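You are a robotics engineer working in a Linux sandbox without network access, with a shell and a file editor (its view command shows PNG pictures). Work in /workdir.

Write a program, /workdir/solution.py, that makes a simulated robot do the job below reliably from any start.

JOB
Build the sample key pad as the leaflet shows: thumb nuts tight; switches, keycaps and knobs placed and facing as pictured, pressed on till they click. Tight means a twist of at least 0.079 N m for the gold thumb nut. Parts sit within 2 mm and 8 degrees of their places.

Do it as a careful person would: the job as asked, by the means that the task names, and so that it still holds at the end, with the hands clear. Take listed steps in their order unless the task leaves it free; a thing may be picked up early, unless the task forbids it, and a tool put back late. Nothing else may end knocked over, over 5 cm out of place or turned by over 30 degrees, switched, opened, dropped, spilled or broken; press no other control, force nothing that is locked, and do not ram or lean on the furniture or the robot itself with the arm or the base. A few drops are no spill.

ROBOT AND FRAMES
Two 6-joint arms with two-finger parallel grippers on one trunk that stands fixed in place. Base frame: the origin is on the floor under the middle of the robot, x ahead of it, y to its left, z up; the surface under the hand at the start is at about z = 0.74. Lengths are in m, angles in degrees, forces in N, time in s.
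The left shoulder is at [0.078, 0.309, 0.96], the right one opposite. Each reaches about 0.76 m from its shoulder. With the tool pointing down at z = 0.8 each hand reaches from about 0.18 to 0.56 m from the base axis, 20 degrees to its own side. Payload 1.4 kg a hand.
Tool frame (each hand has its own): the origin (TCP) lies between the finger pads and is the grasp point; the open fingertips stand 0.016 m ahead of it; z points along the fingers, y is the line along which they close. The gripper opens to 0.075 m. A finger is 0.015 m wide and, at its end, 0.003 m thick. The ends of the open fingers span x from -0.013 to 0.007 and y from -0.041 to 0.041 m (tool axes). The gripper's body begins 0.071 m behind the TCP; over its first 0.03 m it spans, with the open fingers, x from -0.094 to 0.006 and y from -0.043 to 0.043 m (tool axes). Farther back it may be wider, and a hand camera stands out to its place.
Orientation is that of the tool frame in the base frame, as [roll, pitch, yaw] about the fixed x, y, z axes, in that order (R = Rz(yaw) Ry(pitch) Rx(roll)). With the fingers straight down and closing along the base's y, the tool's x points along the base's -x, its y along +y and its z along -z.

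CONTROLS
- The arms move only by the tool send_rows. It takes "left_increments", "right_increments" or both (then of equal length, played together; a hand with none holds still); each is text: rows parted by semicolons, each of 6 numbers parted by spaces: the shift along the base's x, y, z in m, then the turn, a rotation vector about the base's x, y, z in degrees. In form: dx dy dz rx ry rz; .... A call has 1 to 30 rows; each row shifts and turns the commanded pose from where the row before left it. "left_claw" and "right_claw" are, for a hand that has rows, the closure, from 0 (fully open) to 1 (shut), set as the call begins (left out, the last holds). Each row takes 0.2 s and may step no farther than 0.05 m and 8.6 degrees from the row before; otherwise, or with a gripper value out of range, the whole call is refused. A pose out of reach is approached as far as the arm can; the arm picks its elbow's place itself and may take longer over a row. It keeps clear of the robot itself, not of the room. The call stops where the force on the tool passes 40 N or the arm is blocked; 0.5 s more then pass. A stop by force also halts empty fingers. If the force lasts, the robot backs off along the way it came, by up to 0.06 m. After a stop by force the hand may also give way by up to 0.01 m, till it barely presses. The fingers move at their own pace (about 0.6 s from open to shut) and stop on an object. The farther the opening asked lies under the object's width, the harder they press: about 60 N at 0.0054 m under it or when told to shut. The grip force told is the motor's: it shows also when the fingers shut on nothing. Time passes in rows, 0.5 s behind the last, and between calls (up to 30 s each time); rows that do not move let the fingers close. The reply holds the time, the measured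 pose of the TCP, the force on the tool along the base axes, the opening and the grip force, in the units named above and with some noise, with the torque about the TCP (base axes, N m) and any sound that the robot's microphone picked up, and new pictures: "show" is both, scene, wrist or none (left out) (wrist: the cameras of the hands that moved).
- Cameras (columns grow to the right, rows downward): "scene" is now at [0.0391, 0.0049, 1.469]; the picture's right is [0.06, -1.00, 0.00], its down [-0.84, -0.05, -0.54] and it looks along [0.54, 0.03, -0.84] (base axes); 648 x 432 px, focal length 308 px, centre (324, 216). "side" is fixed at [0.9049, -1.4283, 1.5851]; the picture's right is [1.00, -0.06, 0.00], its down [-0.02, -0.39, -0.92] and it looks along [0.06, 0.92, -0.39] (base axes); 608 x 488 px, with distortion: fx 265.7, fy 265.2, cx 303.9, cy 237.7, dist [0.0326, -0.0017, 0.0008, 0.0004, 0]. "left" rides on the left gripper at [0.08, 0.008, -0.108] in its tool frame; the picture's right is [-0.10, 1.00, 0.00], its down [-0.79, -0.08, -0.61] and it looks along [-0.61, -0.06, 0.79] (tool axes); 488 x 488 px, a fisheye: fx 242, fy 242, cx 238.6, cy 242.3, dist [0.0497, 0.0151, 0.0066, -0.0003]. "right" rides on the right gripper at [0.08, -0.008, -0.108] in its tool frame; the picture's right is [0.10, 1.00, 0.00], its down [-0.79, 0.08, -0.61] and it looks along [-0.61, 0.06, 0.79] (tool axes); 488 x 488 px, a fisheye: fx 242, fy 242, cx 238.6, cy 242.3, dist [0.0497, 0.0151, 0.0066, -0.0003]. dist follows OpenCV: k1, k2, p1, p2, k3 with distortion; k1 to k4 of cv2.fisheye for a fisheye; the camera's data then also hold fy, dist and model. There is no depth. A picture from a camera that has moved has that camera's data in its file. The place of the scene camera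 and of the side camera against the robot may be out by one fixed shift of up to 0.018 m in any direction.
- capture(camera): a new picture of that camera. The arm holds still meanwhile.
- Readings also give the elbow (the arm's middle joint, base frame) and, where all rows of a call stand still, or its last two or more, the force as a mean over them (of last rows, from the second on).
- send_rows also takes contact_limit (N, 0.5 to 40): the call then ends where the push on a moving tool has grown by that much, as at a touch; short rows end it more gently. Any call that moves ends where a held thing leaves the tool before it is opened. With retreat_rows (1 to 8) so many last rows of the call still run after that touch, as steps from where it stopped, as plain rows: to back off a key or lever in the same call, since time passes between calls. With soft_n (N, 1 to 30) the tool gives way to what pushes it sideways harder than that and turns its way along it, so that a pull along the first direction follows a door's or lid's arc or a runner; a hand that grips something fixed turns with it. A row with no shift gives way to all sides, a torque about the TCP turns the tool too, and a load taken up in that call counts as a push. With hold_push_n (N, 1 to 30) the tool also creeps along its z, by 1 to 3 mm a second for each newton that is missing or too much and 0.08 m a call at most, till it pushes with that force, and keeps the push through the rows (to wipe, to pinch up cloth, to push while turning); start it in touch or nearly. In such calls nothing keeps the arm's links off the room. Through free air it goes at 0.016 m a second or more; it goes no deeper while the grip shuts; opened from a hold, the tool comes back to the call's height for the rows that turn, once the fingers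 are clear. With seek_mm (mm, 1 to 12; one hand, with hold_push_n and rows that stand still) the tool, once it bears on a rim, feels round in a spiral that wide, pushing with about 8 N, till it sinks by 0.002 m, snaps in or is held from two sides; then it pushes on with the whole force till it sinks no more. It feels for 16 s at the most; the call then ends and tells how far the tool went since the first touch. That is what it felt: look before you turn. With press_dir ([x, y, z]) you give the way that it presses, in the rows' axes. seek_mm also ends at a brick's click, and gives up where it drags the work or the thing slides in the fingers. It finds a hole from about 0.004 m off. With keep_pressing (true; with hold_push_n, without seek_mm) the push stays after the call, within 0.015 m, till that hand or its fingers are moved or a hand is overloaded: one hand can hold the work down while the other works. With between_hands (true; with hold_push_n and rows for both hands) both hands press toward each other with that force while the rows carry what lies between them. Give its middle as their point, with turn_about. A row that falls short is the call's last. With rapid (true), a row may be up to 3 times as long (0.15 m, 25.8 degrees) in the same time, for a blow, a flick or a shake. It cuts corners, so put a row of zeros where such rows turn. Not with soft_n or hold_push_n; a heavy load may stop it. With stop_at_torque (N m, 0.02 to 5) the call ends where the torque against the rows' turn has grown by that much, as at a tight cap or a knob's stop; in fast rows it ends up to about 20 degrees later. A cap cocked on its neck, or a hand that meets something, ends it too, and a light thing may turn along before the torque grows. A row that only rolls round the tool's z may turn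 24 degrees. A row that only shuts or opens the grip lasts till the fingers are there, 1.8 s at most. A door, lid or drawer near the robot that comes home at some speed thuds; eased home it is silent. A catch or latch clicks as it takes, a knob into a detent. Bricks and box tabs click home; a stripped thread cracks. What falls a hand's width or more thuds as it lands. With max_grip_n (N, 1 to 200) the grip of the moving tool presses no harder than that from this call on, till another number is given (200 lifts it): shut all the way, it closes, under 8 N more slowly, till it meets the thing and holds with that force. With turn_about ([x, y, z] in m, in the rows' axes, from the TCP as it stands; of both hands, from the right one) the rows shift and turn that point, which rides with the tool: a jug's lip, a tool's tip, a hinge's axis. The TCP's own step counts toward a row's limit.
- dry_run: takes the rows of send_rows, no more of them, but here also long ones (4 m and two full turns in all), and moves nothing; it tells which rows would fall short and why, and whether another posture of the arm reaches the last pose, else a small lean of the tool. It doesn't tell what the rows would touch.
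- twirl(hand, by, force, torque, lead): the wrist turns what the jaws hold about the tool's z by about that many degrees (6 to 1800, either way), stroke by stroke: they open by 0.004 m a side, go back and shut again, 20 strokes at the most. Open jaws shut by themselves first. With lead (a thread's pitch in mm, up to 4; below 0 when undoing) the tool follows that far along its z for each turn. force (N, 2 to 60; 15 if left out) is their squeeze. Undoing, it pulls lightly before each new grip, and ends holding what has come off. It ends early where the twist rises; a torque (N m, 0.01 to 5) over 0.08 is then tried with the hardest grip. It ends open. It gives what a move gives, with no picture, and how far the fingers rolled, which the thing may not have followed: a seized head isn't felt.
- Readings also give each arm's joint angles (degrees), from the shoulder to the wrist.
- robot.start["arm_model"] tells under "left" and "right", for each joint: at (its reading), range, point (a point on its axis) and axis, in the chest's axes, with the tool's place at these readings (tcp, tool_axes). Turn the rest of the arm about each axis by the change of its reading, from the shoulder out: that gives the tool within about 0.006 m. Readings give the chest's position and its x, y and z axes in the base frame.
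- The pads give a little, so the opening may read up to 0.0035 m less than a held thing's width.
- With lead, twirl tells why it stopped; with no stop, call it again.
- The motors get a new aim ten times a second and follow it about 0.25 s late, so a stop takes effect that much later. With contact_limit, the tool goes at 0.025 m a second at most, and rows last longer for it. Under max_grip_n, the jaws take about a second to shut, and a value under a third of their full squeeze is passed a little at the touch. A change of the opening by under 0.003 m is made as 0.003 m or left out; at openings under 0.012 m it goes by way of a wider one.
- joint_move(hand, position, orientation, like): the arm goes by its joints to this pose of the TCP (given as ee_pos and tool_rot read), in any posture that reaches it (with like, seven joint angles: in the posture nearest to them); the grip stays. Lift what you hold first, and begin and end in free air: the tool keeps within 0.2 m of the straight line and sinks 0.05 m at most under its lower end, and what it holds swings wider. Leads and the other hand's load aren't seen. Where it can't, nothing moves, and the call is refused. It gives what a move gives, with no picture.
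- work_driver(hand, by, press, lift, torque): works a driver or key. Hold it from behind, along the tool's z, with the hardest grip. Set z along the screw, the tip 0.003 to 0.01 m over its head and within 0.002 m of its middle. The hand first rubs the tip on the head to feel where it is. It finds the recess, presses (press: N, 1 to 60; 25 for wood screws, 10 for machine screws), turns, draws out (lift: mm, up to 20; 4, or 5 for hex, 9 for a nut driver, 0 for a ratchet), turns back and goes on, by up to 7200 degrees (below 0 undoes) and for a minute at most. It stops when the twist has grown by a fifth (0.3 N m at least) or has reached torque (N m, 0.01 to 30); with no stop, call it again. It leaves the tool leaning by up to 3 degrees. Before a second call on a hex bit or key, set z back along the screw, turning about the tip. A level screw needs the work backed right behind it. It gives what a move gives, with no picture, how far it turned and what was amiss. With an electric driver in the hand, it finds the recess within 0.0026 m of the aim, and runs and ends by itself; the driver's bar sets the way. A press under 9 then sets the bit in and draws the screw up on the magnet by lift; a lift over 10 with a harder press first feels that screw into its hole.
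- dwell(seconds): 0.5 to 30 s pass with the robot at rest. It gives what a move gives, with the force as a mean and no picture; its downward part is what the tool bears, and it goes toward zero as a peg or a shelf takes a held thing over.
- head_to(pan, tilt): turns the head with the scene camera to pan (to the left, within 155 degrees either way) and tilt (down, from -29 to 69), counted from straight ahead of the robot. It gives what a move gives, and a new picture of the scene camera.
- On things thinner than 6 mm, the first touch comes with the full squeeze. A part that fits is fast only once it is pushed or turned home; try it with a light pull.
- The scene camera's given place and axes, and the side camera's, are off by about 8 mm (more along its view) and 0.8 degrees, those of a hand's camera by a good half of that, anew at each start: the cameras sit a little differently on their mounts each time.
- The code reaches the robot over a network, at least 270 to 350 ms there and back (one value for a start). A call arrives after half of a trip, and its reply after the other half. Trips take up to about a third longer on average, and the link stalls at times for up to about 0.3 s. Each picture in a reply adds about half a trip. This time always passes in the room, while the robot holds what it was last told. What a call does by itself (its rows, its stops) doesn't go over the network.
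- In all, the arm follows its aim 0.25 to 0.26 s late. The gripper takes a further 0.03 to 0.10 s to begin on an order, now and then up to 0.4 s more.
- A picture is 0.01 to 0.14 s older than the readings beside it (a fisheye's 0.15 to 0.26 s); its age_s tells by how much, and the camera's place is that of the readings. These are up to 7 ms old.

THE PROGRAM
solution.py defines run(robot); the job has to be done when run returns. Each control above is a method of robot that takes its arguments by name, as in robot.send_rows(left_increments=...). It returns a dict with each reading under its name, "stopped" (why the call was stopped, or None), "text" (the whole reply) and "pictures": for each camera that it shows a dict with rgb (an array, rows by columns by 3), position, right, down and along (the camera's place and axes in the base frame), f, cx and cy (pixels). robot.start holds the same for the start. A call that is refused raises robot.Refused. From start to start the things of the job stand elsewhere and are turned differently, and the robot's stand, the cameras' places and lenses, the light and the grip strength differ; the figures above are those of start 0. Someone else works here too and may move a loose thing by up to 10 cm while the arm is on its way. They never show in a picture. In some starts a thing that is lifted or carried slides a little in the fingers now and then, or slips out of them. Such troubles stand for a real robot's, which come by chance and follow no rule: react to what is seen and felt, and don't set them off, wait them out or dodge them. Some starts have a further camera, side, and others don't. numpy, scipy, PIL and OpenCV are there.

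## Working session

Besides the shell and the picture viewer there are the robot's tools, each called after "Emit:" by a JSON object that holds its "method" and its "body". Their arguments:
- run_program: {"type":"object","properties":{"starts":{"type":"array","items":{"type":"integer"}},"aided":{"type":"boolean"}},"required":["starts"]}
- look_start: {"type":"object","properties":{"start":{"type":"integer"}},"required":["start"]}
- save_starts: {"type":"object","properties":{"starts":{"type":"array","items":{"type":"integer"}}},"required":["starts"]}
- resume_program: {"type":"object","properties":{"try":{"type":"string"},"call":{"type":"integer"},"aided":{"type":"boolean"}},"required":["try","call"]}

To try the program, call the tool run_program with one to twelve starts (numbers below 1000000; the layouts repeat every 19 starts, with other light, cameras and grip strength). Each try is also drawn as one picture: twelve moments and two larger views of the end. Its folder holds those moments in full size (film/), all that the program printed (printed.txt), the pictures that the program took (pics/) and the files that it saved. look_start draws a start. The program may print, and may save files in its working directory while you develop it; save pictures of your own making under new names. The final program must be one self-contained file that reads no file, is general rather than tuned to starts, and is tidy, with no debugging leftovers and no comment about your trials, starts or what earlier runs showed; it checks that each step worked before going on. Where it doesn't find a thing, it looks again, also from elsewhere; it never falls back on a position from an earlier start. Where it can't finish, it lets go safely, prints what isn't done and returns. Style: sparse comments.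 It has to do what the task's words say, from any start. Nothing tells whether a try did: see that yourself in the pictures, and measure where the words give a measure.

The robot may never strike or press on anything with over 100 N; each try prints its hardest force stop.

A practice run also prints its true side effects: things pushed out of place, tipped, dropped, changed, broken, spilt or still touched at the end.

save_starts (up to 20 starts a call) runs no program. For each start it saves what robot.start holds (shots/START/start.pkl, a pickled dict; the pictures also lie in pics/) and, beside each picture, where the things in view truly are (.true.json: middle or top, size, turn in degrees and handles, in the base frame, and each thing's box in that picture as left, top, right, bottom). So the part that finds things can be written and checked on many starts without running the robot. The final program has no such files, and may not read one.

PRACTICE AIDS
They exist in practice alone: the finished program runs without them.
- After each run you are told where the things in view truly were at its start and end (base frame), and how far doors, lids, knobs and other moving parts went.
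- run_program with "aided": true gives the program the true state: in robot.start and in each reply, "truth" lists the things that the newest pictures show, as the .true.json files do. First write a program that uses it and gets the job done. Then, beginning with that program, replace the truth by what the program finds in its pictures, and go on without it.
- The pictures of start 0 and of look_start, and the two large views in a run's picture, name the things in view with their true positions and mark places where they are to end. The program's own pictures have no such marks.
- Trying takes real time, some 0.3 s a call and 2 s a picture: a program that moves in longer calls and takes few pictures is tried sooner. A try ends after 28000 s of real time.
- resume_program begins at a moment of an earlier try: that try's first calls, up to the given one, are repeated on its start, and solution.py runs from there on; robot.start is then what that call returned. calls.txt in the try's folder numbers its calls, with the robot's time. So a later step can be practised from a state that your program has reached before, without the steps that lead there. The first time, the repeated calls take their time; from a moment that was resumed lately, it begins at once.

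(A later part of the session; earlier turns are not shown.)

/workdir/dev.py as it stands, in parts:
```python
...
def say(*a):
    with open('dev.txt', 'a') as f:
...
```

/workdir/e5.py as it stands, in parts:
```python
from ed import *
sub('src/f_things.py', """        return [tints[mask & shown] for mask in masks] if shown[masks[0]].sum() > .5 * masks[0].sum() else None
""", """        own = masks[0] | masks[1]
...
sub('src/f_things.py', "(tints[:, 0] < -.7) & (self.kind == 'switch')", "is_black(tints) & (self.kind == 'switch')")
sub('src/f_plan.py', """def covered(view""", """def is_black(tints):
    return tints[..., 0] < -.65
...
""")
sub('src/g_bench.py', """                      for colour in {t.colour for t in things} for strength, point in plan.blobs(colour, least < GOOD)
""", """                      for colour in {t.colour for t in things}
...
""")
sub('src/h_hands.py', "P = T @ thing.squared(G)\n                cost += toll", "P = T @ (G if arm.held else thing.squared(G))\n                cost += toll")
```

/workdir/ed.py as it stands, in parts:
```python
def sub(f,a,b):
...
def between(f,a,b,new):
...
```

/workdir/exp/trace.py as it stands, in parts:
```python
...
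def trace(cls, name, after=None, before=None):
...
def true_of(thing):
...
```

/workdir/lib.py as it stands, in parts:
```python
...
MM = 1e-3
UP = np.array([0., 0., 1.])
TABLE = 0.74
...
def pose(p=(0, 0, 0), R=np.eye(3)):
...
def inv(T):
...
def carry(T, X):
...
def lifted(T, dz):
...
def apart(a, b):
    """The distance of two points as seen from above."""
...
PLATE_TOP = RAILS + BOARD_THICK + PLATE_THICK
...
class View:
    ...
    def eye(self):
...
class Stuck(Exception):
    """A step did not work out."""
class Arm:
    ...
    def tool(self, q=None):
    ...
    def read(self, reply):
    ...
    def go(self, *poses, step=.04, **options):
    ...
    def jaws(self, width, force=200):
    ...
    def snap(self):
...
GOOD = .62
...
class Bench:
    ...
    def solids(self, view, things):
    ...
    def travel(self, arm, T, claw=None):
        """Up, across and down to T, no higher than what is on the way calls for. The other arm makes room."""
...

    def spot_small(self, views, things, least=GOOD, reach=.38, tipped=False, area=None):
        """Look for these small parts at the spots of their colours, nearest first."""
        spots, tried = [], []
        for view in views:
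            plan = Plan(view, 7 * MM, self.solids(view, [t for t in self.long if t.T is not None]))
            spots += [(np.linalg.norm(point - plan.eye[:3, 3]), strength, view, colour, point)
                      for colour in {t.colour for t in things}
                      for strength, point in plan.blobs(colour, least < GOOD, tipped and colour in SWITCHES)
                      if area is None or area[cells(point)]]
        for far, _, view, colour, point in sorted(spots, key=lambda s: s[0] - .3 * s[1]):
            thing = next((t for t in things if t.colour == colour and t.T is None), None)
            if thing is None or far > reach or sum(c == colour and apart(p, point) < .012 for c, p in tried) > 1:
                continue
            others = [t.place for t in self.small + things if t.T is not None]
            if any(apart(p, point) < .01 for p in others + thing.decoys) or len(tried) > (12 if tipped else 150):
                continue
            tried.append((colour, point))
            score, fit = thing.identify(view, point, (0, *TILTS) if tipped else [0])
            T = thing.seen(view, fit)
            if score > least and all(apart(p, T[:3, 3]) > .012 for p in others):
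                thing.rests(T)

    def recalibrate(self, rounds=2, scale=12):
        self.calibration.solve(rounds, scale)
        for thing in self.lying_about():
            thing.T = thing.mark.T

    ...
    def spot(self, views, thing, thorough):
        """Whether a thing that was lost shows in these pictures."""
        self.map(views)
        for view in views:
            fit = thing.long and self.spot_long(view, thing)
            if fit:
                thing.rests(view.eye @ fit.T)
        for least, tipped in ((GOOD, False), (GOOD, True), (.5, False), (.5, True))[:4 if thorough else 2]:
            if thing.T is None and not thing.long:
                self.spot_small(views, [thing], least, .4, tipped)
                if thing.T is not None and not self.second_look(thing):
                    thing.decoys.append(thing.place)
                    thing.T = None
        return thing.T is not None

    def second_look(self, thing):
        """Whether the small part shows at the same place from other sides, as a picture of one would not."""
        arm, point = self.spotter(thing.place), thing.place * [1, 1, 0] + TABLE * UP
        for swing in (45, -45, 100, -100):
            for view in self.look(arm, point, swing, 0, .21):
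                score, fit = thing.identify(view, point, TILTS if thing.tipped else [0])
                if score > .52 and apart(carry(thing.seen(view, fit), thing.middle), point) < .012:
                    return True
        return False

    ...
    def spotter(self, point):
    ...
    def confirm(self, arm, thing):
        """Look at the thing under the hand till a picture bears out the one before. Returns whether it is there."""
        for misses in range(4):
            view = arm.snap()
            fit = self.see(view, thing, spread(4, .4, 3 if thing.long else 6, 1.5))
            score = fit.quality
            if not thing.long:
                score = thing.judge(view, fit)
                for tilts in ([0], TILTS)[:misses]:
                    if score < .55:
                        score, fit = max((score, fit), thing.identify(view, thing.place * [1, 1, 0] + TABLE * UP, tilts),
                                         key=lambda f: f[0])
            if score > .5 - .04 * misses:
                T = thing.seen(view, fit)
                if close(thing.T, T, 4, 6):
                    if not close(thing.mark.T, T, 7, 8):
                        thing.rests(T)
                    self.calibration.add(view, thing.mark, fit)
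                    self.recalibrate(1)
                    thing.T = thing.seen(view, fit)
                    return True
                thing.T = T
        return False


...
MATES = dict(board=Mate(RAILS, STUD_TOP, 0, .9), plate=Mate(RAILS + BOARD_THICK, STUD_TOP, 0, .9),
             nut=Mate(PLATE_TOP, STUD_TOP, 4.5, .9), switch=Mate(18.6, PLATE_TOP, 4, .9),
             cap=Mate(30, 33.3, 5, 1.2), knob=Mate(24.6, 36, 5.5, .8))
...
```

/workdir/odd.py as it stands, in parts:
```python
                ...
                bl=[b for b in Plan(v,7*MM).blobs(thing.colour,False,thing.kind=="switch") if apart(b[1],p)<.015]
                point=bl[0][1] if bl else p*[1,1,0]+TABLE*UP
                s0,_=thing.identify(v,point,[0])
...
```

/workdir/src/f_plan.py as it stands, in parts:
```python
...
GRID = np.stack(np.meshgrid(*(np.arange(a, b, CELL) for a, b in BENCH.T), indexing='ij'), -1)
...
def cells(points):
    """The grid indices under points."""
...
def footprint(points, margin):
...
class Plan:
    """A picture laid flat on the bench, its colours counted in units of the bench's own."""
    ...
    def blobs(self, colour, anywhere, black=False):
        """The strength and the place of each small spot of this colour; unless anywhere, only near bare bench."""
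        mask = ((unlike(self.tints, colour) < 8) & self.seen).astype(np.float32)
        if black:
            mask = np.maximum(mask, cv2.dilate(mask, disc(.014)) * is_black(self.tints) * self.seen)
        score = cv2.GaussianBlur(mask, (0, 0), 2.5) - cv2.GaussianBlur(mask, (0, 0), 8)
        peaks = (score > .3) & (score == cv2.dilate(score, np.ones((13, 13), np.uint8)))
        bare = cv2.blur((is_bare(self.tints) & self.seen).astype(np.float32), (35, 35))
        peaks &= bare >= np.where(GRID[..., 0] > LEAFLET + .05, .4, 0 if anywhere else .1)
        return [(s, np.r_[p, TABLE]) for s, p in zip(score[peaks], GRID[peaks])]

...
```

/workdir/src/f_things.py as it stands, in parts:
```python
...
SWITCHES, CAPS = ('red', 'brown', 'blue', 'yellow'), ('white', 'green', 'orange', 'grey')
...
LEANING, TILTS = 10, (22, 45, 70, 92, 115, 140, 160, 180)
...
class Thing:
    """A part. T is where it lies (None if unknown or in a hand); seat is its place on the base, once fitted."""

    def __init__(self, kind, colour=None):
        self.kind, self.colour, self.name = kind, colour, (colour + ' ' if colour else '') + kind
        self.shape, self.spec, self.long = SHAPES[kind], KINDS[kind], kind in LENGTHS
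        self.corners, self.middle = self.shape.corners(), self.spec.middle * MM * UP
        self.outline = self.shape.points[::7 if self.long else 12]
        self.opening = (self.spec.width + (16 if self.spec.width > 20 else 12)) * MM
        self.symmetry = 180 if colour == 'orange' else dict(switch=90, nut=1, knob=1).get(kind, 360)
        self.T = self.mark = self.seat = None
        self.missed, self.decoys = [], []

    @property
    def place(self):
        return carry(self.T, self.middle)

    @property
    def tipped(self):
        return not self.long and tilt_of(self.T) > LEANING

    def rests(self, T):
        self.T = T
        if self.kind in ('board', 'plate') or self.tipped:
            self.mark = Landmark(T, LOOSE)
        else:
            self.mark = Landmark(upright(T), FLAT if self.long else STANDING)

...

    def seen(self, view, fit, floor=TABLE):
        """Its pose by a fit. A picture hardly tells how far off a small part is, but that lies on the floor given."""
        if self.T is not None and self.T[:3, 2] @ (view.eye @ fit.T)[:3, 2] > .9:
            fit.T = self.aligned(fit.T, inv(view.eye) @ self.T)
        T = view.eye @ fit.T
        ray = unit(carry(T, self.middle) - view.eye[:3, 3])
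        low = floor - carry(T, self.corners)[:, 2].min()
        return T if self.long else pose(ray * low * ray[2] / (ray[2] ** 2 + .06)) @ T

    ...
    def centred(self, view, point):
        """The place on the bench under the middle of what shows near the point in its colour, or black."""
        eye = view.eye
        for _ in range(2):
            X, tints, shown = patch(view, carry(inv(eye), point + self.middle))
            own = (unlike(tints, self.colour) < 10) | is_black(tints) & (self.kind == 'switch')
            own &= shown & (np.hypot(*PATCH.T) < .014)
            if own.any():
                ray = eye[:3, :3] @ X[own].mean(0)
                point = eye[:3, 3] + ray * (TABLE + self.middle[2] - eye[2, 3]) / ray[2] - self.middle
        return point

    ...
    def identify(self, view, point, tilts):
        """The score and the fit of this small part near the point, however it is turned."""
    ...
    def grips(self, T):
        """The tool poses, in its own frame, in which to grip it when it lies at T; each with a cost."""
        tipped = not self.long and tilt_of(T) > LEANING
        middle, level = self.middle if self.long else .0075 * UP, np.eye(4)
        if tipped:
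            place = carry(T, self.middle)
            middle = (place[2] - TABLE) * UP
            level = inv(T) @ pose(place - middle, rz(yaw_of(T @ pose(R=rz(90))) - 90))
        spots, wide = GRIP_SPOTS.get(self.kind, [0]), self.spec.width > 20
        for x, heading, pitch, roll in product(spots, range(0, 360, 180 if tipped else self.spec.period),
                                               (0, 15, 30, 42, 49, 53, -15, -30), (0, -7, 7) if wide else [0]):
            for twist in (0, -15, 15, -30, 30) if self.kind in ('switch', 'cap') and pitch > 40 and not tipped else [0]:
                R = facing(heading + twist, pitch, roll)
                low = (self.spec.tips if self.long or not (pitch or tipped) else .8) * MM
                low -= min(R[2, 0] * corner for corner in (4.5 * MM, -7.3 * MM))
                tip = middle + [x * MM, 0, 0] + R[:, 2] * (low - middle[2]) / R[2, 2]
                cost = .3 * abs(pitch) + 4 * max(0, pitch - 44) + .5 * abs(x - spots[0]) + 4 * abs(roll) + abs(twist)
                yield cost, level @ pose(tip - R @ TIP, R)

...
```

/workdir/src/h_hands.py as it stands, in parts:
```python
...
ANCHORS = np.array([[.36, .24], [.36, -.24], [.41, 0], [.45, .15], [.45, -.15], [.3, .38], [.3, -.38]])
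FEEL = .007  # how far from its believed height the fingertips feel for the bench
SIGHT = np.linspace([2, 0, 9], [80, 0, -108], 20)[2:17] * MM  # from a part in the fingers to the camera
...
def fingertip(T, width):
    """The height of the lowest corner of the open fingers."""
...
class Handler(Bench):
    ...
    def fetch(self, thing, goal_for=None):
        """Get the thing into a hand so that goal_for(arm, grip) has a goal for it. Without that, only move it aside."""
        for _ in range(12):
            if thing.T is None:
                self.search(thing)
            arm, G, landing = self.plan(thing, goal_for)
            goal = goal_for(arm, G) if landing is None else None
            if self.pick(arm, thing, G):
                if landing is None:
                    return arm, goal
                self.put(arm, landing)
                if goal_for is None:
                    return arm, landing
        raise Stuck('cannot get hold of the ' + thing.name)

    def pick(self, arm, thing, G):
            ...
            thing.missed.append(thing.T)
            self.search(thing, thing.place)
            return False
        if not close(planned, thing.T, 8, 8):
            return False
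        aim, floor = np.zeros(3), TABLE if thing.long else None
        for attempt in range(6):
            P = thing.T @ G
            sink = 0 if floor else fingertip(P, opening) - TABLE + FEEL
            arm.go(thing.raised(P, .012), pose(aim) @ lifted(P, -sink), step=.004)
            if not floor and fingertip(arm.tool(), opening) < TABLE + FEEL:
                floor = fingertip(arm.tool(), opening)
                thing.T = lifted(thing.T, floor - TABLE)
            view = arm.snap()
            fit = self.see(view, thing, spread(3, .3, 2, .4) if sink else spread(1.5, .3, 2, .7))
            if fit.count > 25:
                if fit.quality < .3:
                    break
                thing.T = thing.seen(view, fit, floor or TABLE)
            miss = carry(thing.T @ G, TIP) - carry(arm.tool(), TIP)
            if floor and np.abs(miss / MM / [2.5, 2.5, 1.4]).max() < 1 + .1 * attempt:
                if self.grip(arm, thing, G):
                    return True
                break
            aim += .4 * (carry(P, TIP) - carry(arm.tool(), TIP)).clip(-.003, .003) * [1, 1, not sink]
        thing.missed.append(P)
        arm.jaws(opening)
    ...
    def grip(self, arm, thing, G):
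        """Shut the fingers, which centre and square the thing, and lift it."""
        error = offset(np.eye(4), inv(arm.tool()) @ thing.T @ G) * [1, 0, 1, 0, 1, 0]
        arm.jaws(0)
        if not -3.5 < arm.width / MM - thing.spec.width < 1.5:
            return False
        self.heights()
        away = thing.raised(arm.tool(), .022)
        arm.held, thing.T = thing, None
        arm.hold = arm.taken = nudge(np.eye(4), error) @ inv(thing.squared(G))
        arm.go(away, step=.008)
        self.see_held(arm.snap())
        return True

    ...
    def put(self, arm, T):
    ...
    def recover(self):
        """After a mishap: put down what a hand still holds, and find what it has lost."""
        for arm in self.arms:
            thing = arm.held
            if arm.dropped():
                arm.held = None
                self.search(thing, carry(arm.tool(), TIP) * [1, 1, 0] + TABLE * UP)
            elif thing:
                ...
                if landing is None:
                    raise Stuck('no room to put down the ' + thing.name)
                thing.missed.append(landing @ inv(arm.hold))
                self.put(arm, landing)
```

```bash
cd /workdir; python3 - <<'E'
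from ed import *
sub('src/h_hands.py', """                self.put(arm, landing)
""" + "", """                self.put(arm, landing)
""") if 0 else None
s=open('src/h_hands.py').read()
s=s.replace("""                thing.missed.append(landing @ inv(arm.hold))
                self.put(arm, landing)
""","""                thing.missed.append(landing @ inv(arm.hold))
                self.put(arm, landing)
                thing.missed.pop()
""")
open('src/h_hands.py','w').write(s)
E
tail -8 src/h_hands.py; grep -h -B3 -A3 "stopped on its way" runs/04[3-9]_*/dev.txt runs/05[1-7]_*/dev.txt | grep -v "held q" | cut -c1-190 | head -120
```

```text
            elif thing:
                arm.go(arm.above(arm.tool(), arm.tool()[2, 3] + .02), step=.008)
                landing = self.staging(thing, [(0, arm, inv(arm.hold))], self.clash_meter(thing))[3]
                if landing is None:
                    raise Stuck('no room to put down the ' + thing.name)
                thing.missed.append(landing @ inv(arm.hold))
                self.put(arm, landing)
                thing.missed.pop()
[77 160s]   grip True w 48.8 off [-0.8 -0.1 -0.  -0.4  0.1 -0. ]
[78 163s]    >> send_rows stopped in row 9 (left hand): the held thing left the tool; the commanded pose is now the measured one
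[79 164s]   STUCK the left arm was stopped on its way
[79 164s]   SEARCH base
[82 167s]   found base [0.41 0.15 0.76] tilt 18 [([0.421, 0.143, 0.763], 134.0, 19)]
[82 167s] === STEP base None 0
--
[103 220s] pitch 62 depth 0.02 tip 13.4 cam 11.3 lag [ 0.01  6.98 -0.27 -8.92 -0.31 -0.13] F [-6.7 14.5 31.4] q [ 66.  53. 100. -34.  89.  -1.]
[107 226s] pitch 66 depth 0.007 tip 22.9 cam 12.9 lag [ 0.03  7.24 -0.57 -9.68 -0.26 -0.09] F [-6.8 16.  31.8] q [ 66.  52. 104. -40.  89.  -2.]
[108 229s]    >> send_rows stopped in row 10 (left hand): the force on the tool passed its limit at 41 N (the readings are from after the stop); the commanded pose is now the measured one
[109 230s]   STUCK the left arm was stopped on its way
[109 230s] stuck the left arm was stopped on its way
--
[121 234s]     try q 0.77 arm [ 1.2  0.  -0.5] fit [-0.1  0.8  0.5]
[121 234s]   grip miss [ 1.1  0.9 -0.2] q 0.77 floor 2.6 tip 6.7
[123 238s]    >> send_rows stopped in row 4 (left hand): the held thing left the tool; the commanded pose is now the measured one
[124 239s]   STUCK the left arm was stopped on its way
[124 239s]   SEARCH board
[127 241s]   found board [0.39 0.35 0.75] tilt 2 [([0.392, 0.345, 0.753], 25.0, 2)]
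[127 241s] === STEP board None 0
--
[272 578s]   grip True w 12.8 off [ 1.1  0.4 -0.5  0.   0.2  0. ]
[273 581s]    >> send_rows stopped in row 7 (left hand): the held thing left the tool; the commanded pose is now the measured one
[274 582s]   STUCK the left arm was stopped on its way
[274 582s]   SEARCH gold nut
[280 589s]   found gold nut [0.43 0.13 0.75] tilt 89 [([0.425, 0.141, 0.747], -11.0, 90), ([0.307, 0.092, 0.77], -81.0, 0)]
[280 589s] === STEP nut gold 85
--
[142 296s]     try q 0.81 arm [ 1.1 -0.3  0.1] fit [ 0.1  0.2 -0.1]
[142 296s]   grip miss [ 1.2 -0.   0. ] q 0.81 floor 14.7 tip 15.6
[144 301s]    >> send_rows stopped in row 4 (left hand): the held thing left the tool; the commanded pose is now the measured one
[145 302s]   STUCK the left arm was stopped on its way
[145 302s]   SEARCH plate
[148 307s]   found plate [0.48 0.26 0.76] tilt 0 [([0.489, 0.252, 0.758], -73.0, 0)]
[148 307s] === STEP plate None 0
--
[104 232s]   grip True w 10.8 off [-1.1  0.2  0.3  0.1 -0.2 -0. ]
[106 237s]    >> send_rows stopped in row 9 (left hand): the held thing left the tool; the commanded pose is now the measured one
[107 238s]   STUCK the left arm was stopped on its way
[107 238s]   SEARCH board
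[110 242s]   found board [0.38 0.22 0.74] tilt 0 [([0.385, 0.201, 0.75], -91.0, 0)]
[110 242s] === STEP board None 0
--
[144 302s]   grip True w 45.5 off [-0.4  0.  -2.3  0.2 -0.1 -0.3]
[146 307s]    >> send_rows stopped in row 12 (left hand): the held thing left the tool; the commanded pose is now the measured one
[147 308s]   STUCK the left arm was stopped on its way
[147 308s]   SEARCH plate
[151 313s]   found plate [0.49 0.28 0.75] tilt 20 [([0.503, 0.275, 0.755], -115.0, 22)]
[151 313s] === STEP plate None 0
--
[426 945s]   grip True w 17.1 off [-1.6  0.1 -0.7  0.3  0.8 -0.5]
[427 950s]    >> send_rows stopped in row 13 (right hand): the held thing left the tool; the commanded pose is now the measured one
[428 951s]   STUCK the right arm was stopped on its way
[428 951s]   SEARCH white cap
[434 960s]   found white cap [ 0.38 -0.06  0.75] tilt 178 [([0.388, -0.063, 0.745], -66.0, 180)]
[434 960s] === STEP cap white -58.0
--
[441 973s]   grip True w 17.1 off [-0.4 -0.3 -0.6  0.1 -0.3 -0.1]
[442 979s]    >> send_rows stopped in row 20 (right hand): the held thing left the tool; the commanded pose is now the measured one
[443 980s]   STUCK the right arm was stopped on its way
[443 980s]   SEARCH white cap
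[449 990s]   found white cap [ 0.34 -0.23  0.74] tilt 179 [([0.347, -0.231, 0.745], 168.0, 180)]
[449 990s] === STEP cap white -58.0
--
[642 1392s]     try q 0.58 arm [0.8 0.5 0.8] fit [ 0.4 -0.1  0.1]
[642 1392s]   grip miss [1.3 0.5 0.8] q 0.58 floor -1.4 tip -1.4
[644 1395s]    >> send_rows stopped in row 4 (right hand): the force on the tool passed its limit at 40 N (the readings are from after the stop); the commanded pose is now the measured one
[645 1396s]   STUCK the right arm was stopped on its way
[645 1396s]   SEARCH silver knob
[651 1403s]   found silver knob [ 0.39 -0.28  0.75] tilt 0 [([0.335, 0.039, 0.773], -66.0, 0), ([0.398, -0.287, 0.748], -15.0, 0)]
[651 1403s] === STEP knob silver 56
--
[487 1095s]   grip True w 16.7 off [-0.6  0.  -0.3 -0.   0.1  0. ]
[488 1098s]    >> send_rows stopped in row 10 (right hand): the held thing left the tool; the commanded pose is now the measured one
[489 1100s]   STUCK the right arm was stopped on its way
[489 1100s]   SEARCH silver knob
[495 1106s]   found silver knob [ 0.34 -0.16  0.75] tilt 0 [([0.533, -0.024, 0.748], -116.0, 0), ([0.343, -0.162, 0.748], 127.0, 0)]
[495 1106s] === STEP knob silver 28
--
[166 318s]   grip True w 12.9 off [ 0.1 -0.2 -0.7  0.   0.   0. ]
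[167 322s]    >> send_rows stopped in row 13 (left hand): the held thing left the tool; the commanded pose is now the measured one
[168 323s]   STUCK the left arm was stopped on its way
[168 323s]   SEARCH gold nut
[174 330s]   found gold nut [0.42 0.17 0.75] tilt 0 [([0.427, 0.164, 0.747], 97.0, 0), ([0.551, 0.016, 0.747], 142.0, 0)]
[174 330s] === STEP nut gold -85
--
[106 227s]   grip True w 10.6 off [ 0.2 -0.2  0.1 -0.5 -0.1 -0.1]
[108 231s]    >> send_rows stopped in row 8 (left hand): the held thing left the tool; the commanded pose is now the measured one
[109 232s]   STUCK the left arm was stopped on its way
[109 232s]   SEARCH board
[112 236s]   found board [0.39 0.25 0.75] tilt 5 [([0.388, 0.234, 0.752], -90.0, 5)]
[112 236s] === STEP board None 0
```

```bash
cd /workdir; export OMP_NUM_THREADS=1 OPENBLAS_NUM_THREADS=1; cp -r src src_058pre
python3 - <<'E'
from ed import *
T='src/f_things.py'; B='src/g_bench.py'; H='src/h_hands.py'
sub(T, '''    """A part. T is where it lies (None if unknown or in a hand); seat is its place on the base, once fitted."""
''', '''    """A part. T is where it lies (None if unknown or in a hand), on a floor; seat is its place on the base, once fitted."""
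''')
sub(T, "        self.missed, self.decoys = [], []\n", "        self.floor, self.missed, self.decoys = TABLE, [], []\n")
sub(T, """    @property
    def tipped(self):""", """    @property
    def foot(self):
        return np.r_[self.place[:2], self.floor]

    @property
    def tipped(self):""")
sub(T, "if self.kind in ('board', 'plate') or self.tipped:", "if self.kind in ('board', 'plate') or self.tipped or self.floor > TABLE:")
sub(T, "def seen(self, view, fit, floor=TABLE):", "def seen(self, view, fit, floor=None):")
sub(T, "but that lies on the floor given.", "but that lies on its floor.")
sub(T, "low = floor - carry", "low = (floor or self.floor) - carry")
sub(T, "The place on the bench under the middle", "The place on the floor under the middle")
sub(T, "ray * (TABLE + self.middle[2] - eye[2, 3])", "ray * (point[2] + self.middle[2] - eye[2, 3])")
sub(T, "middle = (place[2] - TABLE) * UP", "middle = (place - carry(T, self.corners).min(0)) * UP")
sub('src/f_plan.py', "return [(s, np.r_[p, TABLE]) for s, p in zip(score[peaks], GRID[peaks])]", "return zip(score[peaks], GRID[peaks])")
between(B, "    def spot_small(", "    def recalibrate(", '''    def spot_small(self, views, things, least=GOOD, reach=.38, tipped=False, area=None, floor=TABLE):
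        """Look for these small parts at the spots of their colours, nearest first."""
        spots, tried = [], []
        for view in views:
            masked = self.solids(view, [t for t in self.long if t.T is not None and floor == TABLE])
            plan = Plan(view, floor - TABLE + 7 * MM, masked)
            spots += [(np.linalg.norm([*xy, floor] - plan.eye[:3, 3]), strength, view, colour, np.r_[xy, floor])
                      for colour in {t.colour for t in things}
                      for strength, xy in plan.blobs(colour, least < GOOD or floor > TABLE, tipped and colour in SWITCHES)
                      if area is None or area[cells(xy)]]
        fitted = [carry(self.base.T, t.seat[:3, 3]) for t in self.small if t.seat is not None and self.base.T is not None]
        for far, _, view, colour, point in sorted(spots, key=lambda s: s[0] - .3 * s[1]):
            thing = next((t for t in things if t.colour == colour and t.T is None), None)
            if thing is None or far > reach or sum(c == colour and apart(p, point) < .012 for c, p in tried) > 1:
                continue
            others = fitted + [t.place for t in self.small + things if t.T is not None]
            if any(apart(p, point) < .01 for p in others + thing.decoys) or len(tried) > (12 if tipped else 150):
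                continue
            tried.append((colour, point))
            thing.floor = floor
            score, fit = thing.identify(view, point, (0, *TILTS) if tipped else [0])
            T = thing.seen(view, fit)
            if score > least and all(apart(p, carry(T, thing.middle)) > .012 for p in others):
                thing.rests(T)

''')
between(B, "        for least, tipped in ((GOOD, False)", "    def second_look(", '''        places = [(None, TABLE)]
        if self.plate.seat is not None and self.base.T is not None:
            pad = footprint(carry(self.base.T, self.base.corners), 0)
            places = [(pad, TABLE + PLATE_TOP * MM), (~pad, TABLE)]
        for least, tipped, place in product((GOOD, .5)[:1 + thorough], (False, True), places):
            if thing.T is None and not thing.long:
                self.spot_small(views, [thing], least, .4, tipped, *place)
                if thing.T is not None and not self.second_look(thing):
                    thing.decoys.append(thing.place)
                    thing.T = None
        return thing.T is not None

''')
sub(B, "arm, point = self.spotter(thing.place), thing.place * [1, 1, 0] + TABLE * UP", "arm, point = self.spotter(thing.place), thing.foot")
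sub(B, """max((score, fit), thing.identify(view, thing.place * [1, 1, 0] + TABLE * UP, tilts),
                                         key=lambda f: f[0])""", "max((score, fit), thing.identify(view, thing.foot, tilts), key=lambda f: f[0])")
sub(H, "fingertip(P, opening) - TABLE + FEEL", "fingertip(P, opening) - thing.floor + FEEL")
sub(H, "fingertip(arm.tool(), opening) < TABLE + FEEL:", "fingertip(arm.tool(), opening) < thing.floor + FEEL + .002 * attempt:")
sub(H, "lifted(thing.T, floor - TABLE)", "lifted(thing.T, floor - thing.floor)")
sub(H, "thing.seen(view, fit, floor or TABLE)", "thing.seen(view, fit, floor)")
sub(H, "arm.held, thing.T = thing, None", "arm.held, thing.T, thing.floor = thing, None, TABLE")
sub(H, "the fingertips feel for the bench", "the fingertips feel for the floor")
E
grep -n "TABLE" src/g_bench.py src/h_hands.py src/f_things.py src/i_job.py | cut -c1-170; grep -n "PLATE_TOP =\|PLATE_TOP," src/b_shapes.py
cat > exp/slip.py <<'E'


SLIPS = {}


def fumble(job, arm, seat):
    if not SLIPS:
        rng = SLIPS['rng'] = np.random.default_rng(int(abs(job.base.T).sum() * 1e7) % 99991)
        SLIPS['at'] = {int(rng.integers(1, 5)), int(rng.integers(5, 9)), int(rng.integers(9, 15))}
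    k, rng, thing = 15 - len(job.steps), SLIPS['rng'], arm.held
    if k not in SLIPS['at']:
        return
    SLIPS['at'].remove(k)
    mate = MATES[thing.kind]
    d = rng.uniform([-.025, -.012, .014], [.025, .012, .035])
    job.travel(arm, pose(job.base.T[:3, :3] @ d) @ job.base.T @ seat @ pose([0, 0, (mate.rim - mate.home) * MM]) @ inv(arm.hold))
    arm.jaws(thing.opening)
    arm.go(lifted(arm.tool(), .02), step=.008)
    arm.jaws(0)
    arm.snap()
    say('DROPPED', thing.name, (d / MM).round(), true_of(thing))
    raise Stuck('fumbled')


trace(Job, 'entries', before=fumble)
trace(Job, 'thread', before=fumble)
E
sh mk.sh 99 "" exp/slip.py; sh lib.sh; python3 -m pyflakes lib.py 2>/dev/null | head; sed -i 's/bl\[0\]\[1\] if bl/np.r_[bl[0][1],TABLE] if bl/' q2.py odd.py; timeout 500 python3 q3.py 057_start222
```

```text
src/g_bench.py:39:            if not thing.long or abs(thing.T[2, 3] - TABLE) < .004 and tilt_of(thing.T) < 3:
src/g_bench.py:44:            cv2.fillConvexPoly(parts, grid_hull(V), max(V[:, 2].max() - TABLE, .002))
src/g_bench.py:54:        tops = TABLE + cv2.dilate(self.heights(), disc(.01))
src/g_bench.py:61:                for level in TABLE + np.arange(.04, .2, .012):
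src/g_bench.py:110:    def spot_small(self, views, things, least=GOOD, reach=.38, tipped=False, area=None, floor=TABLE):
src/g_bench.py:114:            masked = self.solids(view, [t for t in self.long if t.T is not None and floor == TABLE])
src/g_bench.py:115:            plan = Plan(view, floor - TABLE + 7 * MM, masked)
src/g_bench.py:118:                      for strength, xy in plan.blobs(colour, least < GOOD or floor > TABLE, tipped and colour in SWITCHES)
src/g_bench.py:185:            point = np.r_[patch.mean(0), TABLE]
src/g_bench.py:217:        places = [(None, TABLE)]
src/g_bench.py:220:            places = [(pad, TABLE + PLATE_TOP * MM), (~pad, TABLE)]
src/g_bench.py:268:            views = [v for y in (.44, .26, .08) for v in self.look(arm, np.array([x, y * arm.sign, TABLE]), 60 - 200 * y)]
src/h_hands.py:36:        maps = [(TABLE + cv2.dilate(tops, disc(margin)), weight) for margin, weight in ((.002, 6), (.006, 1))]
src/h_hands.py:40:            hiding = 0 if thing.long else np.clip(12 * (TABLE + 1.2 * tops[cells(line)] - line[:, 2]).max() / MM, 0, 150)
src/h_hands.py:60:            T = thing.lying(TABLE * UP, rz(yaw) @ ry(tilt))
src/h_hands.py:86:                    there = thing.lying(carry(T, thing.middle) * [1, 1, 0] + TABLE * UP, T[:3, :3] @ ry(-lean))
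src/h_hands.py:138:        aim, floor = np.zeros(3), TABLE if thing.long else None
src/h_hands.py:171:        arm.held, thing.T, thing.floor = thing, None, TABLE
src/h_hands.py:208:        thing.rests(thing.lying(carry(there, thing.middle) * [1, 1, 0] + TABLE * UP,
src/h_hands.py:219:                self.search(thing, carry(arm.tool(), TIP) * [1, 1, 0] + TABLE * UP)
src/f_things.py:23:def upright(T, z=TABLE):
src/f_things.py:69:        self.floor, self.missed, self.decoys = TABLE, [], []
src/f_things.py:85:        if self.kind in ('board', 'plate') or self.tipped or self.floor > TABLE:
src/i_job.py:98:            T = pose([x, y, TABLE], rz(yaw - 90))
src/i_job.py:304:                self.search(thing, top * [1, 1, 0] + TABLE * UP)
108:PLATE_TOP = RAILS + BOARD_THICK + PLATE_THICK
057_start222 25 missing ['orange cap', 'brown switch', 'gold nut']
   brown 0.62 tries 2 best [0.73 0.55] found (array([ 0.47, -0.15,  0.75]), 145) 9s
   brown 0.5 tries 1 best [0.55] found (array([ 0.47, -0.15,  0.75]), 127) 5s
   blue 0.62 tries 1 best [0.42] found None 5s
   blue 0.5 tries 2 best [0.42 0.11] found None 9s
```

Emit:
{"method": "run_program", "body": {"starts": [228,229,230,231,232,233,234,235], "aided": true}}

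```text
start 228: the program ran to its end; ended at 1630 s after 688 calls; force stops 0; side effects: none; picture: runs/058_start228/film.png
truly, at the start (base frame, m): key pad base middle [0.454, 0.014, 0.755], turned -9.0 degrees; key pad board middle [0.417, 0.297, 0.752], turned -115.0 degrees; switch plate middle [0.582, 0.289, 0.758], turned -89.0 degrees; gold thumb nut middle [0.418, -0.159, 0.747], turned 106.0 degrees; plain silver knob middle [0.54, -0.168, 0.748], turned -33.0 degrees; gold thumb nut middle [0.605, -0.203, 0.747], turned -24.0 degrees; plain silver knob middle [0.396, -0.222, 0.748], turned -45.0 degrees; red key switch middle [0.69, -0.264, 0.748], turned -80.0 degrees; brown key switch middle [0.584, -0.06, 0.748], turned 172.0 degrees; blue key switch middle [0.351, -0.207, 0.748], turned 69.0 degrees; yellow key switch middle [0.682, -0.153, 0.748], turned 113.0 degrees; white back keycap middle [0.667, 0.056, 0.745], turned 68.0 degrees; green play keycap middle [0.518, 0.192, 0.745], turned -55.0 degrees; orange pause keycap middle [0.607, 0.101, 0.745], turned -157.0 degrees; grey skip keycap middle [0.485, -0.274, 0.745], turned 59.0 degrees; corroded grey battery middle [0.61, -0.46, 0.766], turned -90.0 degrees
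truly, at the end (base frame, m): key pad base middle [0.301, -0.006, 0.755], turned -89.0 degrees; key pad board middle [0.3, -0.005, 0.766], turned -89.0 degrees; switch plate middle [0.301, -0.005, 0.76], turned -89.0 degrees; gold thumb nut middle [0.299, 0.079, 0.77], turned -118.0 degrees; plain silver knob middle [0.301, -0.061, 0.773], turned -171.0 degrees; gold thumb nut middle [0.302, -0.091, 0.77], turned 39.0 degrees; plain silver knob middle [0.301, -0.033, 0.773], turned 48.0 degrees; yellow key switch middle [0.301, -0.004, 0.766], turned -179.0 degrees; white back keycap middle [0.299, 0.053, 0.775], turned -89.0 degrees; green play keycap middle [0.3, 0.034, 0.775], turned -89.0 degrees; orange pause keycap middle [0.3, 0.015, 0.775], turned 91.0 degrees; grey skip keycap middle [0.301, -0.004, 0.775], turned -89.0 degrees; battery cover middle [0.495, -0.665, 0.82], turned -90.0 degrees; red thumb nut middle [0.495, -0.722, 0.842], turned -90.0 degrees; corroded grey battery middle [0.61, -0.46, 0.766], turned -90.0 degrees; small backup supply middle [0.495, -0.695, 0.791], turned -90.0 degrees
calls 688 pictures 243 sim 1629.4 MB 184 cpu 282 real 2252

start 229: the program ran to its end; ended at 3126 s after 1005 calls; force stops 0; side effects: none; picture: runs/058_start229/film.png
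truly, at the start (base frame, m): key pad base middle [0.376, 0.066, 0.755], turned -3.0 degrees; key pad board middle [0.398, 0.402, 0.753], turned 88.0 degrees; switch plate middle [0.488, 0.346, 0.746], turned -92.0 degrees; gold thumb nut middle [0.504, 0.207, 0.747], turned 48.0 degrees; plain silver knob middle [0.533, -0.024, 0.748], turned -116.0 degrees; gold thumb nut middle [0.559, -0.092, 0.747], turned 26.0 degrees; plain silver knob middle [0.339, -0.196, 0.748], turned 109.0 degrees; red key switch middle [0.585, -0.186, 0.748], turned -145.0 degrees; brown key switch middle [0.573, 0.1, 0.748], turned -84.0 degrees; blue key switch middle [0.533, 0.132, 0.748], turned 81.0 degrees; yellow key switch middle [0.444, 0.183, 0.748], turned 158.0 degrees; white back keycap middle [0.269, -0.197, 0.745], turned 121.0 degrees; green play keycap middle [0.405, 0.253, 0.745], turned 6.0 degrees; orange pause keycap middle [0.382, 0.196, 0.745], turned 136.0 degrees; grey skip keycap middle [0.36, -0.009, 0.745], turned -54.0 degrees; corroded grey battery middle [0.56, -0.41, 0.766], turned -90.0 degrees
truly, at the end (base frame, m): key pad base middle [0.32, 0.002, 0.755], turned -91.0 degrees; key pad board middle [0.32, 0.003, 0.766], turned -91.0 degrees; switch plate middle [0.32, 0.003, 0.76], turned -91.0 degrees; gold thumb nut middle [0.322, 0.087, 0.77], turned 93.0 degrees; plain silver knob middle [0.533, -0.024, 0.748], turned -116.0 degrees; gold thumb nut middle [0.319, -0.083, 0.77], turned -138.0 degrees; plain silver knob middle [0.339, -0.196, 0.748], turned 109.0 degrees; red key switch middle [0.321, 0.061, 0.766], turned 179.0 degrees; brown key switch middle [0.323, 0.042, 0.766], turned -90.0 degrees; blue key switch middle [0.533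, 0.132, 0.748], turned 81.0 degrees; yellow key switch middle [0.444, 0.183, 0.748], turned 158.0 degrees; white back keycap middle [0.269, -0.197, 0.745], turned 121.0 degrees; green play keycap middle [0.405, 0.253, 0.745], turned 6.0 degrees; orange pause keycap middle [0.382, 0.196, 0.745], turned 136.0 degrees; grey skip keycap middle [0.42, 0.073, 0.745], turned 4.0 degrees; battery cover middle [0.445, -0.615, 0.82], turned -90.0 degrees
Stopped: ('switch', 'brown', -38.95)
calls 1005 pictures 535 sim 3125.4 MB 260 cpu 3359 real 6817

start 230: the program ran to its end; ended at 4134 s after 2505 calls; force stops 0; side effects: none; picture: runs/058_start230/film.png
truly, at the start (base frame, m): key pad base middle [0.49, 0.041, 0.755], turned -95.0 degrees; key pad board middle [0.358, 0.063, 0.755], turned 120.0 degrees; switch plate middle [0.533, 0.252, 0.758], turned -93.0 degrees; gold thumb nut middle [0.465, 0.166, 0.747], turned 81.0 degrees; plain silver knob middle [0.233, -0.081, 0.748], turned 71.0 degrees; gold thumb nut middle [0.551, 0.016, 0.747], turned 142.0 degrees; plain silver knob middle [0.582, -0.036, 0.748], turned 60.0 degrees; red key switch middle [0.56, -0.141, 0.748], turned 76.0 degrees; brown key switch middle [0.283, -0.228, 0.748], turned 21.0 degrees; blue key switch middle [0.254, -0.137, 0.748], turned 173.0 degrees; yellow key switch middle [0.569, -0.241, 0.748], turned -118.0 degrees; white back keycap middle [0.378, 0.091, 0.745], turned 129.0 degrees; green play keycap middle [0.325, -0.115, 0.745], turned -11.0 degrees; orange pause keycap middle [0.575, 0.085, 0.745], turned -74.0 degrees; grey skip keycap middle [0.411, 0.034, 0.745], turned 71.0 degrees
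truly, at the end (base frame, m): key pad base middle [0.323, 0.014, 0.755], turned -86.0 degrees; key pad board middle [0.323, 0.014, 0.766], turned -86.0 degrees; switch plate middle [0.323, 0.015, 0.76], turned -86.0 degrees; gold thumb nut middle [0.317, 0.099, 0.77], turned -157.0 degrees; plain silver knob middle [0.233, -0.081, 0.748], turned 71.0 degrees; gold thumb nut middle [0.329, -0.071, 0.77], turned -94.0 degrees; plain silver knob middle [0.582, -0.036, 0.748], turned 60.0 degrees; red key switch middle [0.502, -0.159, 0.748], turned 148.0 degrees; brown key switch middle [0.283, -0.228, 0.748], turned 21.0 degrees; blue key switch middle [0.254, -0.137, 0.748], turned 173.0 degrees; yellow key switch middle [0.569, -0.241, 0.748], turned -118.0 degrees; white back keycap middle [0.378, 0.091, 0.745], turned 129.0 degrees; green play keycap middle [0.318, -0.113, 0.745], turned -8.0 degrees; orange pause keycap middle [0.575, 0.085, 0.745], turned -74.0 degrees; grey skip keycap middle [0.411, 0.034, 0.745], turned 71.0 degrees; corroded grey battery middle [0.56, -0.51, 0.766], turned -90.0 degrees
Stopped: ('switch', 'red', -58.0)
calls 2505 pictures 948 sim 4134.0 MB 213 cpu 288 real 4634

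start 231: the program ran to its end; ended at 2343 s after 1038 calls; force stops 0; side effects: none; picture: runs/058_start231/film.png
truly, at the start (base frame, m): key pad base middle [0.475, 0.132, 0.755], turned -82.0 degrees; key pad board middle [0.347, 0.288, 0.75], turned -68.0 degrees; switch plate middle [0.515, 0.35, 0.758], turned -92.0 degrees; gold thumb nut middle [0.397, 0.109, 0.747], turned -91.0 degrees; plain silver knob middle [0.571, -0.11, 0.748], turned 73.0 degrees; gold thumb nut middle [0.572, -0.048, 0.747], turned 154.0 degrees; plain silver knob middle [0.618, 0.091, 0.748], turned -164.0 degrees; red key switch middle [0.26, -0.146, 0.748], turned -67.0 degrees; brown key switch middle [0.301, -0.062, 0.748], turned -121.0 degrees; blue key switch middle [0.603, 0.044, 0.748], turned -10.0 degrees; yellow key switch middle [0.395, -0.219, 0.748], turned -109.0 degrees; white back keycap middle [0.331, 0.152, 0.745], turned 46.0 degrees; green play keycap middle [0.285, 0.0, 0.745], turned -143.0 degrees; orange pause keycap middle [0.543, 0.004, 0.745], turned 100.0 degrees; grey skip keycap middle [0.305, 0.097, 0.745], turned -178.0 degrees
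truly, at the end (base frame, m): key pad base middle [0.351, -0.017, 0.755], turned -94.0 degrees; key pad board middle [0.35, -0.017, 0.766], turned -95.0 degrees; switch plate middle [0.35, -0.018, 0.76], turned -94.0 degrees; gold thumb nut middle [0.357, 0.068, 0.77], turned 37.0 degrees; plain silver knob middle [0.348, -0.045, 0.773], turned 17.0 degrees; gold thumb nut middle [0.344, -0.102, 0.77], turned 164.0 degrees; plain silver knob middle [0.346, -0.073, 0.773], turned -50.0 degrees; yellow key switch middle [0.35, -0.017, 0.766], turned -93.0 degrees; white back keycap middle [0.355, 0.04, 0.775], turned -94.0 degrees; green play keycap middle [0.353, 0.021, 0.775], turned -94.0 degrees; orange pause keycap middle [0.352, 0.002, 0.775], turned -95.0 degrees; grey skip keycap middle [0.35, -0.017, 0.775], turned -93.0 degrees; battery cover middle [0.445, -0.615, 0.82], turned -90.0 degrees; red thumb nut middle [0.445, -0.672, 0.842], turned -90.0 degrees; small backup supply middle [0.445, -0.645, 0.791], turned -90.0 degrees; corroded grey battery middle [0.56, -0.41, 0.766], turned -90.0 degrees
calls 1038 pictures 450 sim 2342.8 MB 195 cpu 462 real 3169

start 232: the program ran to its end; ended at 6977 s after 2069 calls; force stops 0; side effects: none; picture: runs/058_start232/film.png
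truly, at the start (base frame, m): key pad base middle [0.48, 0.135, 0.755], turned -90.0 degrees; key pad board middle [0.393, 0.345, 0.753], turned 26.0 degrees; switch plate middle [0.53, 0.36, 0.758], turned -90.0 degrees; gold thumb nut middle [0.601, -0.184, 0.747], turned 32.0 degrees; plain silver knob middle [0.6, 0.168, 0.748], turned -76.0 degrees; gold thumb nut middle [0.34, 0.165, 0.747], turned -59.0 degrees; plain silver knob middle [0.488, -0.144, 0.748], turned 105.0 degrees; red key switch middle [0.508, -0.014, 0.748], turned -140.0 degrees; brown key switch middle [0.394, 0.168, 0.748], turned -75.0 degrees; blue key switch middle [0.406, -0.008, 0.752], turned -12.0 degrees; yellow key switch middle [0.533, 0.23, 0.748], turned -142.0 degrees; white back keycap middle [0.34, 0.117, 0.745], turned 156.0 degrees; green play keycap middle [0.363, 0.043, 0.745], turned -159.0 degrees; orange pause keycap middle [0.616, -0.047, 0.745], turned -33.0 degrees; grey skip keycap middle [0.625, -0.146, 0.745], turned 170.0 degrees
truly, at the end (base frame, m): key pad base middle [0.317, -0.015, 0.755], turned -90.0 degrees; key pad board middle [0.317, -0.015, 0.766], turned -90.0 degrees; switch plate middle [0.318, -0.014, 0.76], turned -90.0 degrees; gold thumb nut middle [0.317, -0.1, 0.77], turned 137.0 degrees; plain silver knob middle [0.395, -0.119, 0.749], turned 103.0 degrees; gold thumb nut middle [0.318, 0.07, 0.77], turned -27.0 degrees; plain silver knob middle [0.317, -0.043, 0.773], turned 118.0 degrees; yellow key switch middle [0.318, -0.013, 0.766], turned 89.0 degrees; white back keycap middle [0.318, 0.044, 0.775], turned -90.0 degrees; green play keycap middle [0.318, 0.025, 0.775], turned -90.0 degrees; orange pause keycap middle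 [0.318, 0.006, 0.775], turned -90.0 degrees; grey skip keycap middle [0.318, -0.013, 0.775], turned -90.0 degrees; battery cover middle [0.445, -0.615, 0.82], turned -90.0 degrees; red thumb nut middle [0.445, -0.672, 0.842], turned -90.0 degrees; small backup supply middle [0.445, -0.645, 0.791], turned -90.0 degrees; corroded grey battery middle [0.56, -0.41, 0.766], turned -90.0 degrees
Stopped: ('knob', 'silver', 56)
calls 2069 pictures 1131 sim 6976.5 MB 437 cpu 8971 real 15569

start 233: the program ran to its end; ended at 1425 s after 646 calls; force stops 0; side effects: none; picture: runs/058_start233/film.png
truly, at the start (base frame, m): key pad base middle [0.549, -0.017, 0.755], turned -175.0 degrees; key pad board middle [0.347, -0.017, 0.75], turned -46.0 degrees; switch plate middle [0.493, 0.251, 0.758], turned -72.0 degrees; gold thumb nut middle [0.49, -0.09, 0.747], turned -151.0 degrees; plain silver knob middle [0.559, -0.346, 0.748], turned -26.0 degrees; plain silver knob middle [0.614, -0.135, 0.748], turned -61.0 degrees; brown key switch middle [0.486, -0.277, 0.748], turned -167.0 degrees; blue key switch middle [0.518, 0.043, 0.748], turned 142.0 degrees; yellow key switch middle [0.598, -0.254, 0.748], turned 108.0 degrees; white back keycap middle [0.475, -0.329, 0.745], turned 124.0 degrees; green play keycap middle [0.291, -0.061, 0.745], turned 151.0 degrees; orange pause keycap middle [0.52, -0.217, 0.745], turned -102.0 degrees; grey skip keycap middle [0.561, -0.177, 0.745], turned 135.0 degrees; battery cover middle [0.445, -0.715, 0.82], turned -90.0 degrees; corroded grey battery middle [0.56, -0.51, 0.766], turned -90.0 degrees; red thumb nut middle [0.445, -0.772, 0.842], turned -90.0 degrees
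truly, at the end (base frame, m): key pad base middle [0.332, -0.003, 0.755], turned 99.0 degrees; key pad board middle [0.332, -0.003, 0.766], turned 99.0 degrees; switch plate middle [0.332, -0.004, 0.76], turned 99.0 degrees; gold thumb nut middle [0.346, -0.087, 0.77], turned -135.0 degrees; plain silver knob middle [0.323, 0.052, 0.773], turned -1.0 degrees; gold thumb nut middle [0.318, 0.081, 0.77], turned 69.0 degrees; plain silver knob middle [0.328, 0.024, 0.773], turned 51.0 degrees; red key switch middle [0.341, -0.061, 0.766], turned 99.0 degrees; brown key switch middle [0.338, -0.042, 0.766], turned -81.0 degrees; blue key switch middle [0.335, -0.023, 0.766], turned -171.0 degrees; yellow key switch middle [0.332, -0.005, 0.766], turned 99.0 degrees; white back keycap middle [0.341, -0.061, 0.775], turned 99.0 degrees; green play keycap middle [0.338, -0.042, 0.775], turned 99.0 degrees; orange pause keycap middle [0.335, -0.023, 0.775], turned -80.0 degrees; grey skip keycap middle [0.332, -0.005, 0.775], turned 99.0 degrees; corroded grey battery middle [0.56, -0.51, 0.766], turned -90.0 degrees
calls 646 pictures 226 sim 1424.9 MB 182 cpu 135 real 1790

start 234: the program ran to its end; ended at 777 s after 349 calls; force stops 7, the hardest at 52 N; side effects: none; picture: runs/058_start234/film.png
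truly, at the start (base frame, m): key pad base middle [0.341, 0.095, 0.755], turned -76.0 degrees; key pad board middle [0.365, 0.278, 0.753], turned -179.0 degrees; switch plate middle [0.518, 0.269, 0.758], turned -89.0 degrees; gold thumb nut middle [0.446, 0.113, 0.747], turned -104.0 degrees; plain silver knob middle [0.502, -0.121, 0.748], turned 87.0 degrees; gold thumb nut middle [0.6, 0.013, 0.747], turned -134.0 degrees; plain silver knob middle [0.342, -0.146, 0.748], turned -100.0 degrees; red key switch middle [0.534, -0.164, 0.748], turned -14.0 degrees; brown key switch middle [0.533, 0.125, 0.748], turned -152.0 degrees; blue key switch middle [0.506, -0.026, 0.748], turned -50.0 degrees; yellow key switch middle [0.389, -0.026, 0.748], turned 92.0 degrees; white back keycap middle [0.562, 0.014, 0.745], turned -8.0 degrees; green play keycap middle [0.443, -0.056, 0.745], turned 171.0 degrees; orange pause keycap middle [0.56, -0.325, 0.745], turned -114.0 degrees; grey skip keycap middle [0.429, 0.071, 0.745], turned -54.0 degrees
truly, at the end (base frame, m): key pad base middle [0.319, 0.001, 0.755], turned -89.0 degrees; key pad board middle [0.319, 0.001, 0.766], turned -89.0 degrees; switch plate middle [0.319, 0.001, 0.76], turned -89.0 degrees; gold thumb nut middle [0.412, 0.152, 0.747], turned -176.0 degrees; plain silver knob middle [0.502, -0.121, 0.748], turned 87.0 degrees; gold thumb nut middle [0.318, 0.086, 0.77], turned -90.0 degrees; plain silver knob middle [0.342, -0.146, 0.748], turned -100.0 degrees; red key switch middle [0.534, -0.164, 0.748], turned -14.0 degrees; brown key switch middle [0.533, 0.125, 0.748], turned -152.0 degrees; blue key switch middle [0.506, -0.026, 0.748], turned -50.0 degrees; yellow key switch middle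 [0.389, -0.026, 0.748], turned 92.0 degrees; white back keycap middle [0.562, 0.014, 0.745], turned -8.0 degrees; green play keycap middle [0.443, -0.056, 0.745], turned 171.0 degrees; orange pause keycap middle [0.56, -0.325, 0.745], turned -114.0 degrees; grey skip keycap middle [0.395, 0.035, 0.745], turned -53.0 degrees; corroded grey battery middle [0.56, -0.51, 0.766], turned -90.0 degrees
Stopped: ('nut', 'gold', 85)
calls 349 pictures 159 sim 776.4 MB 176 cpu 122 real 996

start 235: the program ran to its end; ended at 5436 s after 1717 calls; force stops 0; side effects: none; picture: runs/058_start235/film.png
truly, at the start (base frame, m): key pad base middle [0.524, 0.117, 0.755], turned -2.0 degrees; key pad board middle [0.339, 0.186, 0.75], turned 95.0 degrees; switch plate middle [0.524, 0.264, 0.758], turned -93.0 degrees; gold thumb nut middle [0.649, -0.028, 0.747], turned 103.0 degrees; plain silver knob middle [0.444, -0.034, 0.748], turned 36.0 degrees; gold thumb nut middle [0.581, -0.228, 0.747], turned -99.0 degrees; plain silver knob middle [0.532, -0.161, 0.748], turned 17.0 degrees; red key switch middle [0.275, 0.034, 0.748], turned -54.0 degrees; brown key switch middle [0.619, 0.056, 0.748], turned -172.0 degrees; blue key switch middle [0.656, -0.254, 0.748], turned 60.0 degrees; yellow key switch middle [0.7, -0.274, 0.748], turned -60.0 degrees; white back keycap middle [0.402, 0.007, 0.745], turned 97.0 degrees; green play keycap middle [0.371, -0.136, 0.745], turned 79.0 degrees; orange pause keycap middle [0.564, 0.014, 0.745], turned 9.0 degrees; grey skip keycap middle [0.546, -0.257, 0.745], turned -66.0 degrees; corroded grey battery middle [0.56, -0.51, 0.766], turned -90.0 degrees
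truly, at the end (base frame, m): key pad base middle [0.323, -0.019, 0.755], turned -91.0 degrees; key pad board middle [0.322, -0.02, 0.766], turned -92.0 degrees; switch plate middle [0.323, -0.019, 0.76], turned -92.0 degrees; gold thumb nut middle [0.325, 0.065, 0.77], turned 152.0 degrees; gold thumb nut middle [0.321, -0.104, 0.77], turned -110.0 degrees; plain silver knob middle [0.322, -0.048, 0.773], turned -2.0 degrees; yellow key switch middle [0.323, -0.018, 0.766], turned -1.0 degrees; white back keycap middle [0.324, 0.039, 0.775], turned -92.0 degrees; green play keycap middle [0.324, 0.02, 0.775], turned -93.0 degrees; orange pause keycap middle [0.323, 0.001, 0.775], turned 87.0 degrees; grey skip keycap middle [0.323, -0.018, 0.775], turned -92.0 degrees; battery cover middle [0.445, -0.715, 0.82], turned -90.0 degrees; corroded grey battery middle [0.56, -0.51, 0.766], turned -90.0 degrees; red thumb nut middle [0.445, -0.772, 0.842], turned -90.0 degrees; small backup supply middle [0.445, -0.745, 0.791], turned -90.0 degrees
Stopped: ('knob', 'silver', 56)
calls 1717 pictures 874 sim 5435.3 MB 388 cpu 7203 real 12424
```

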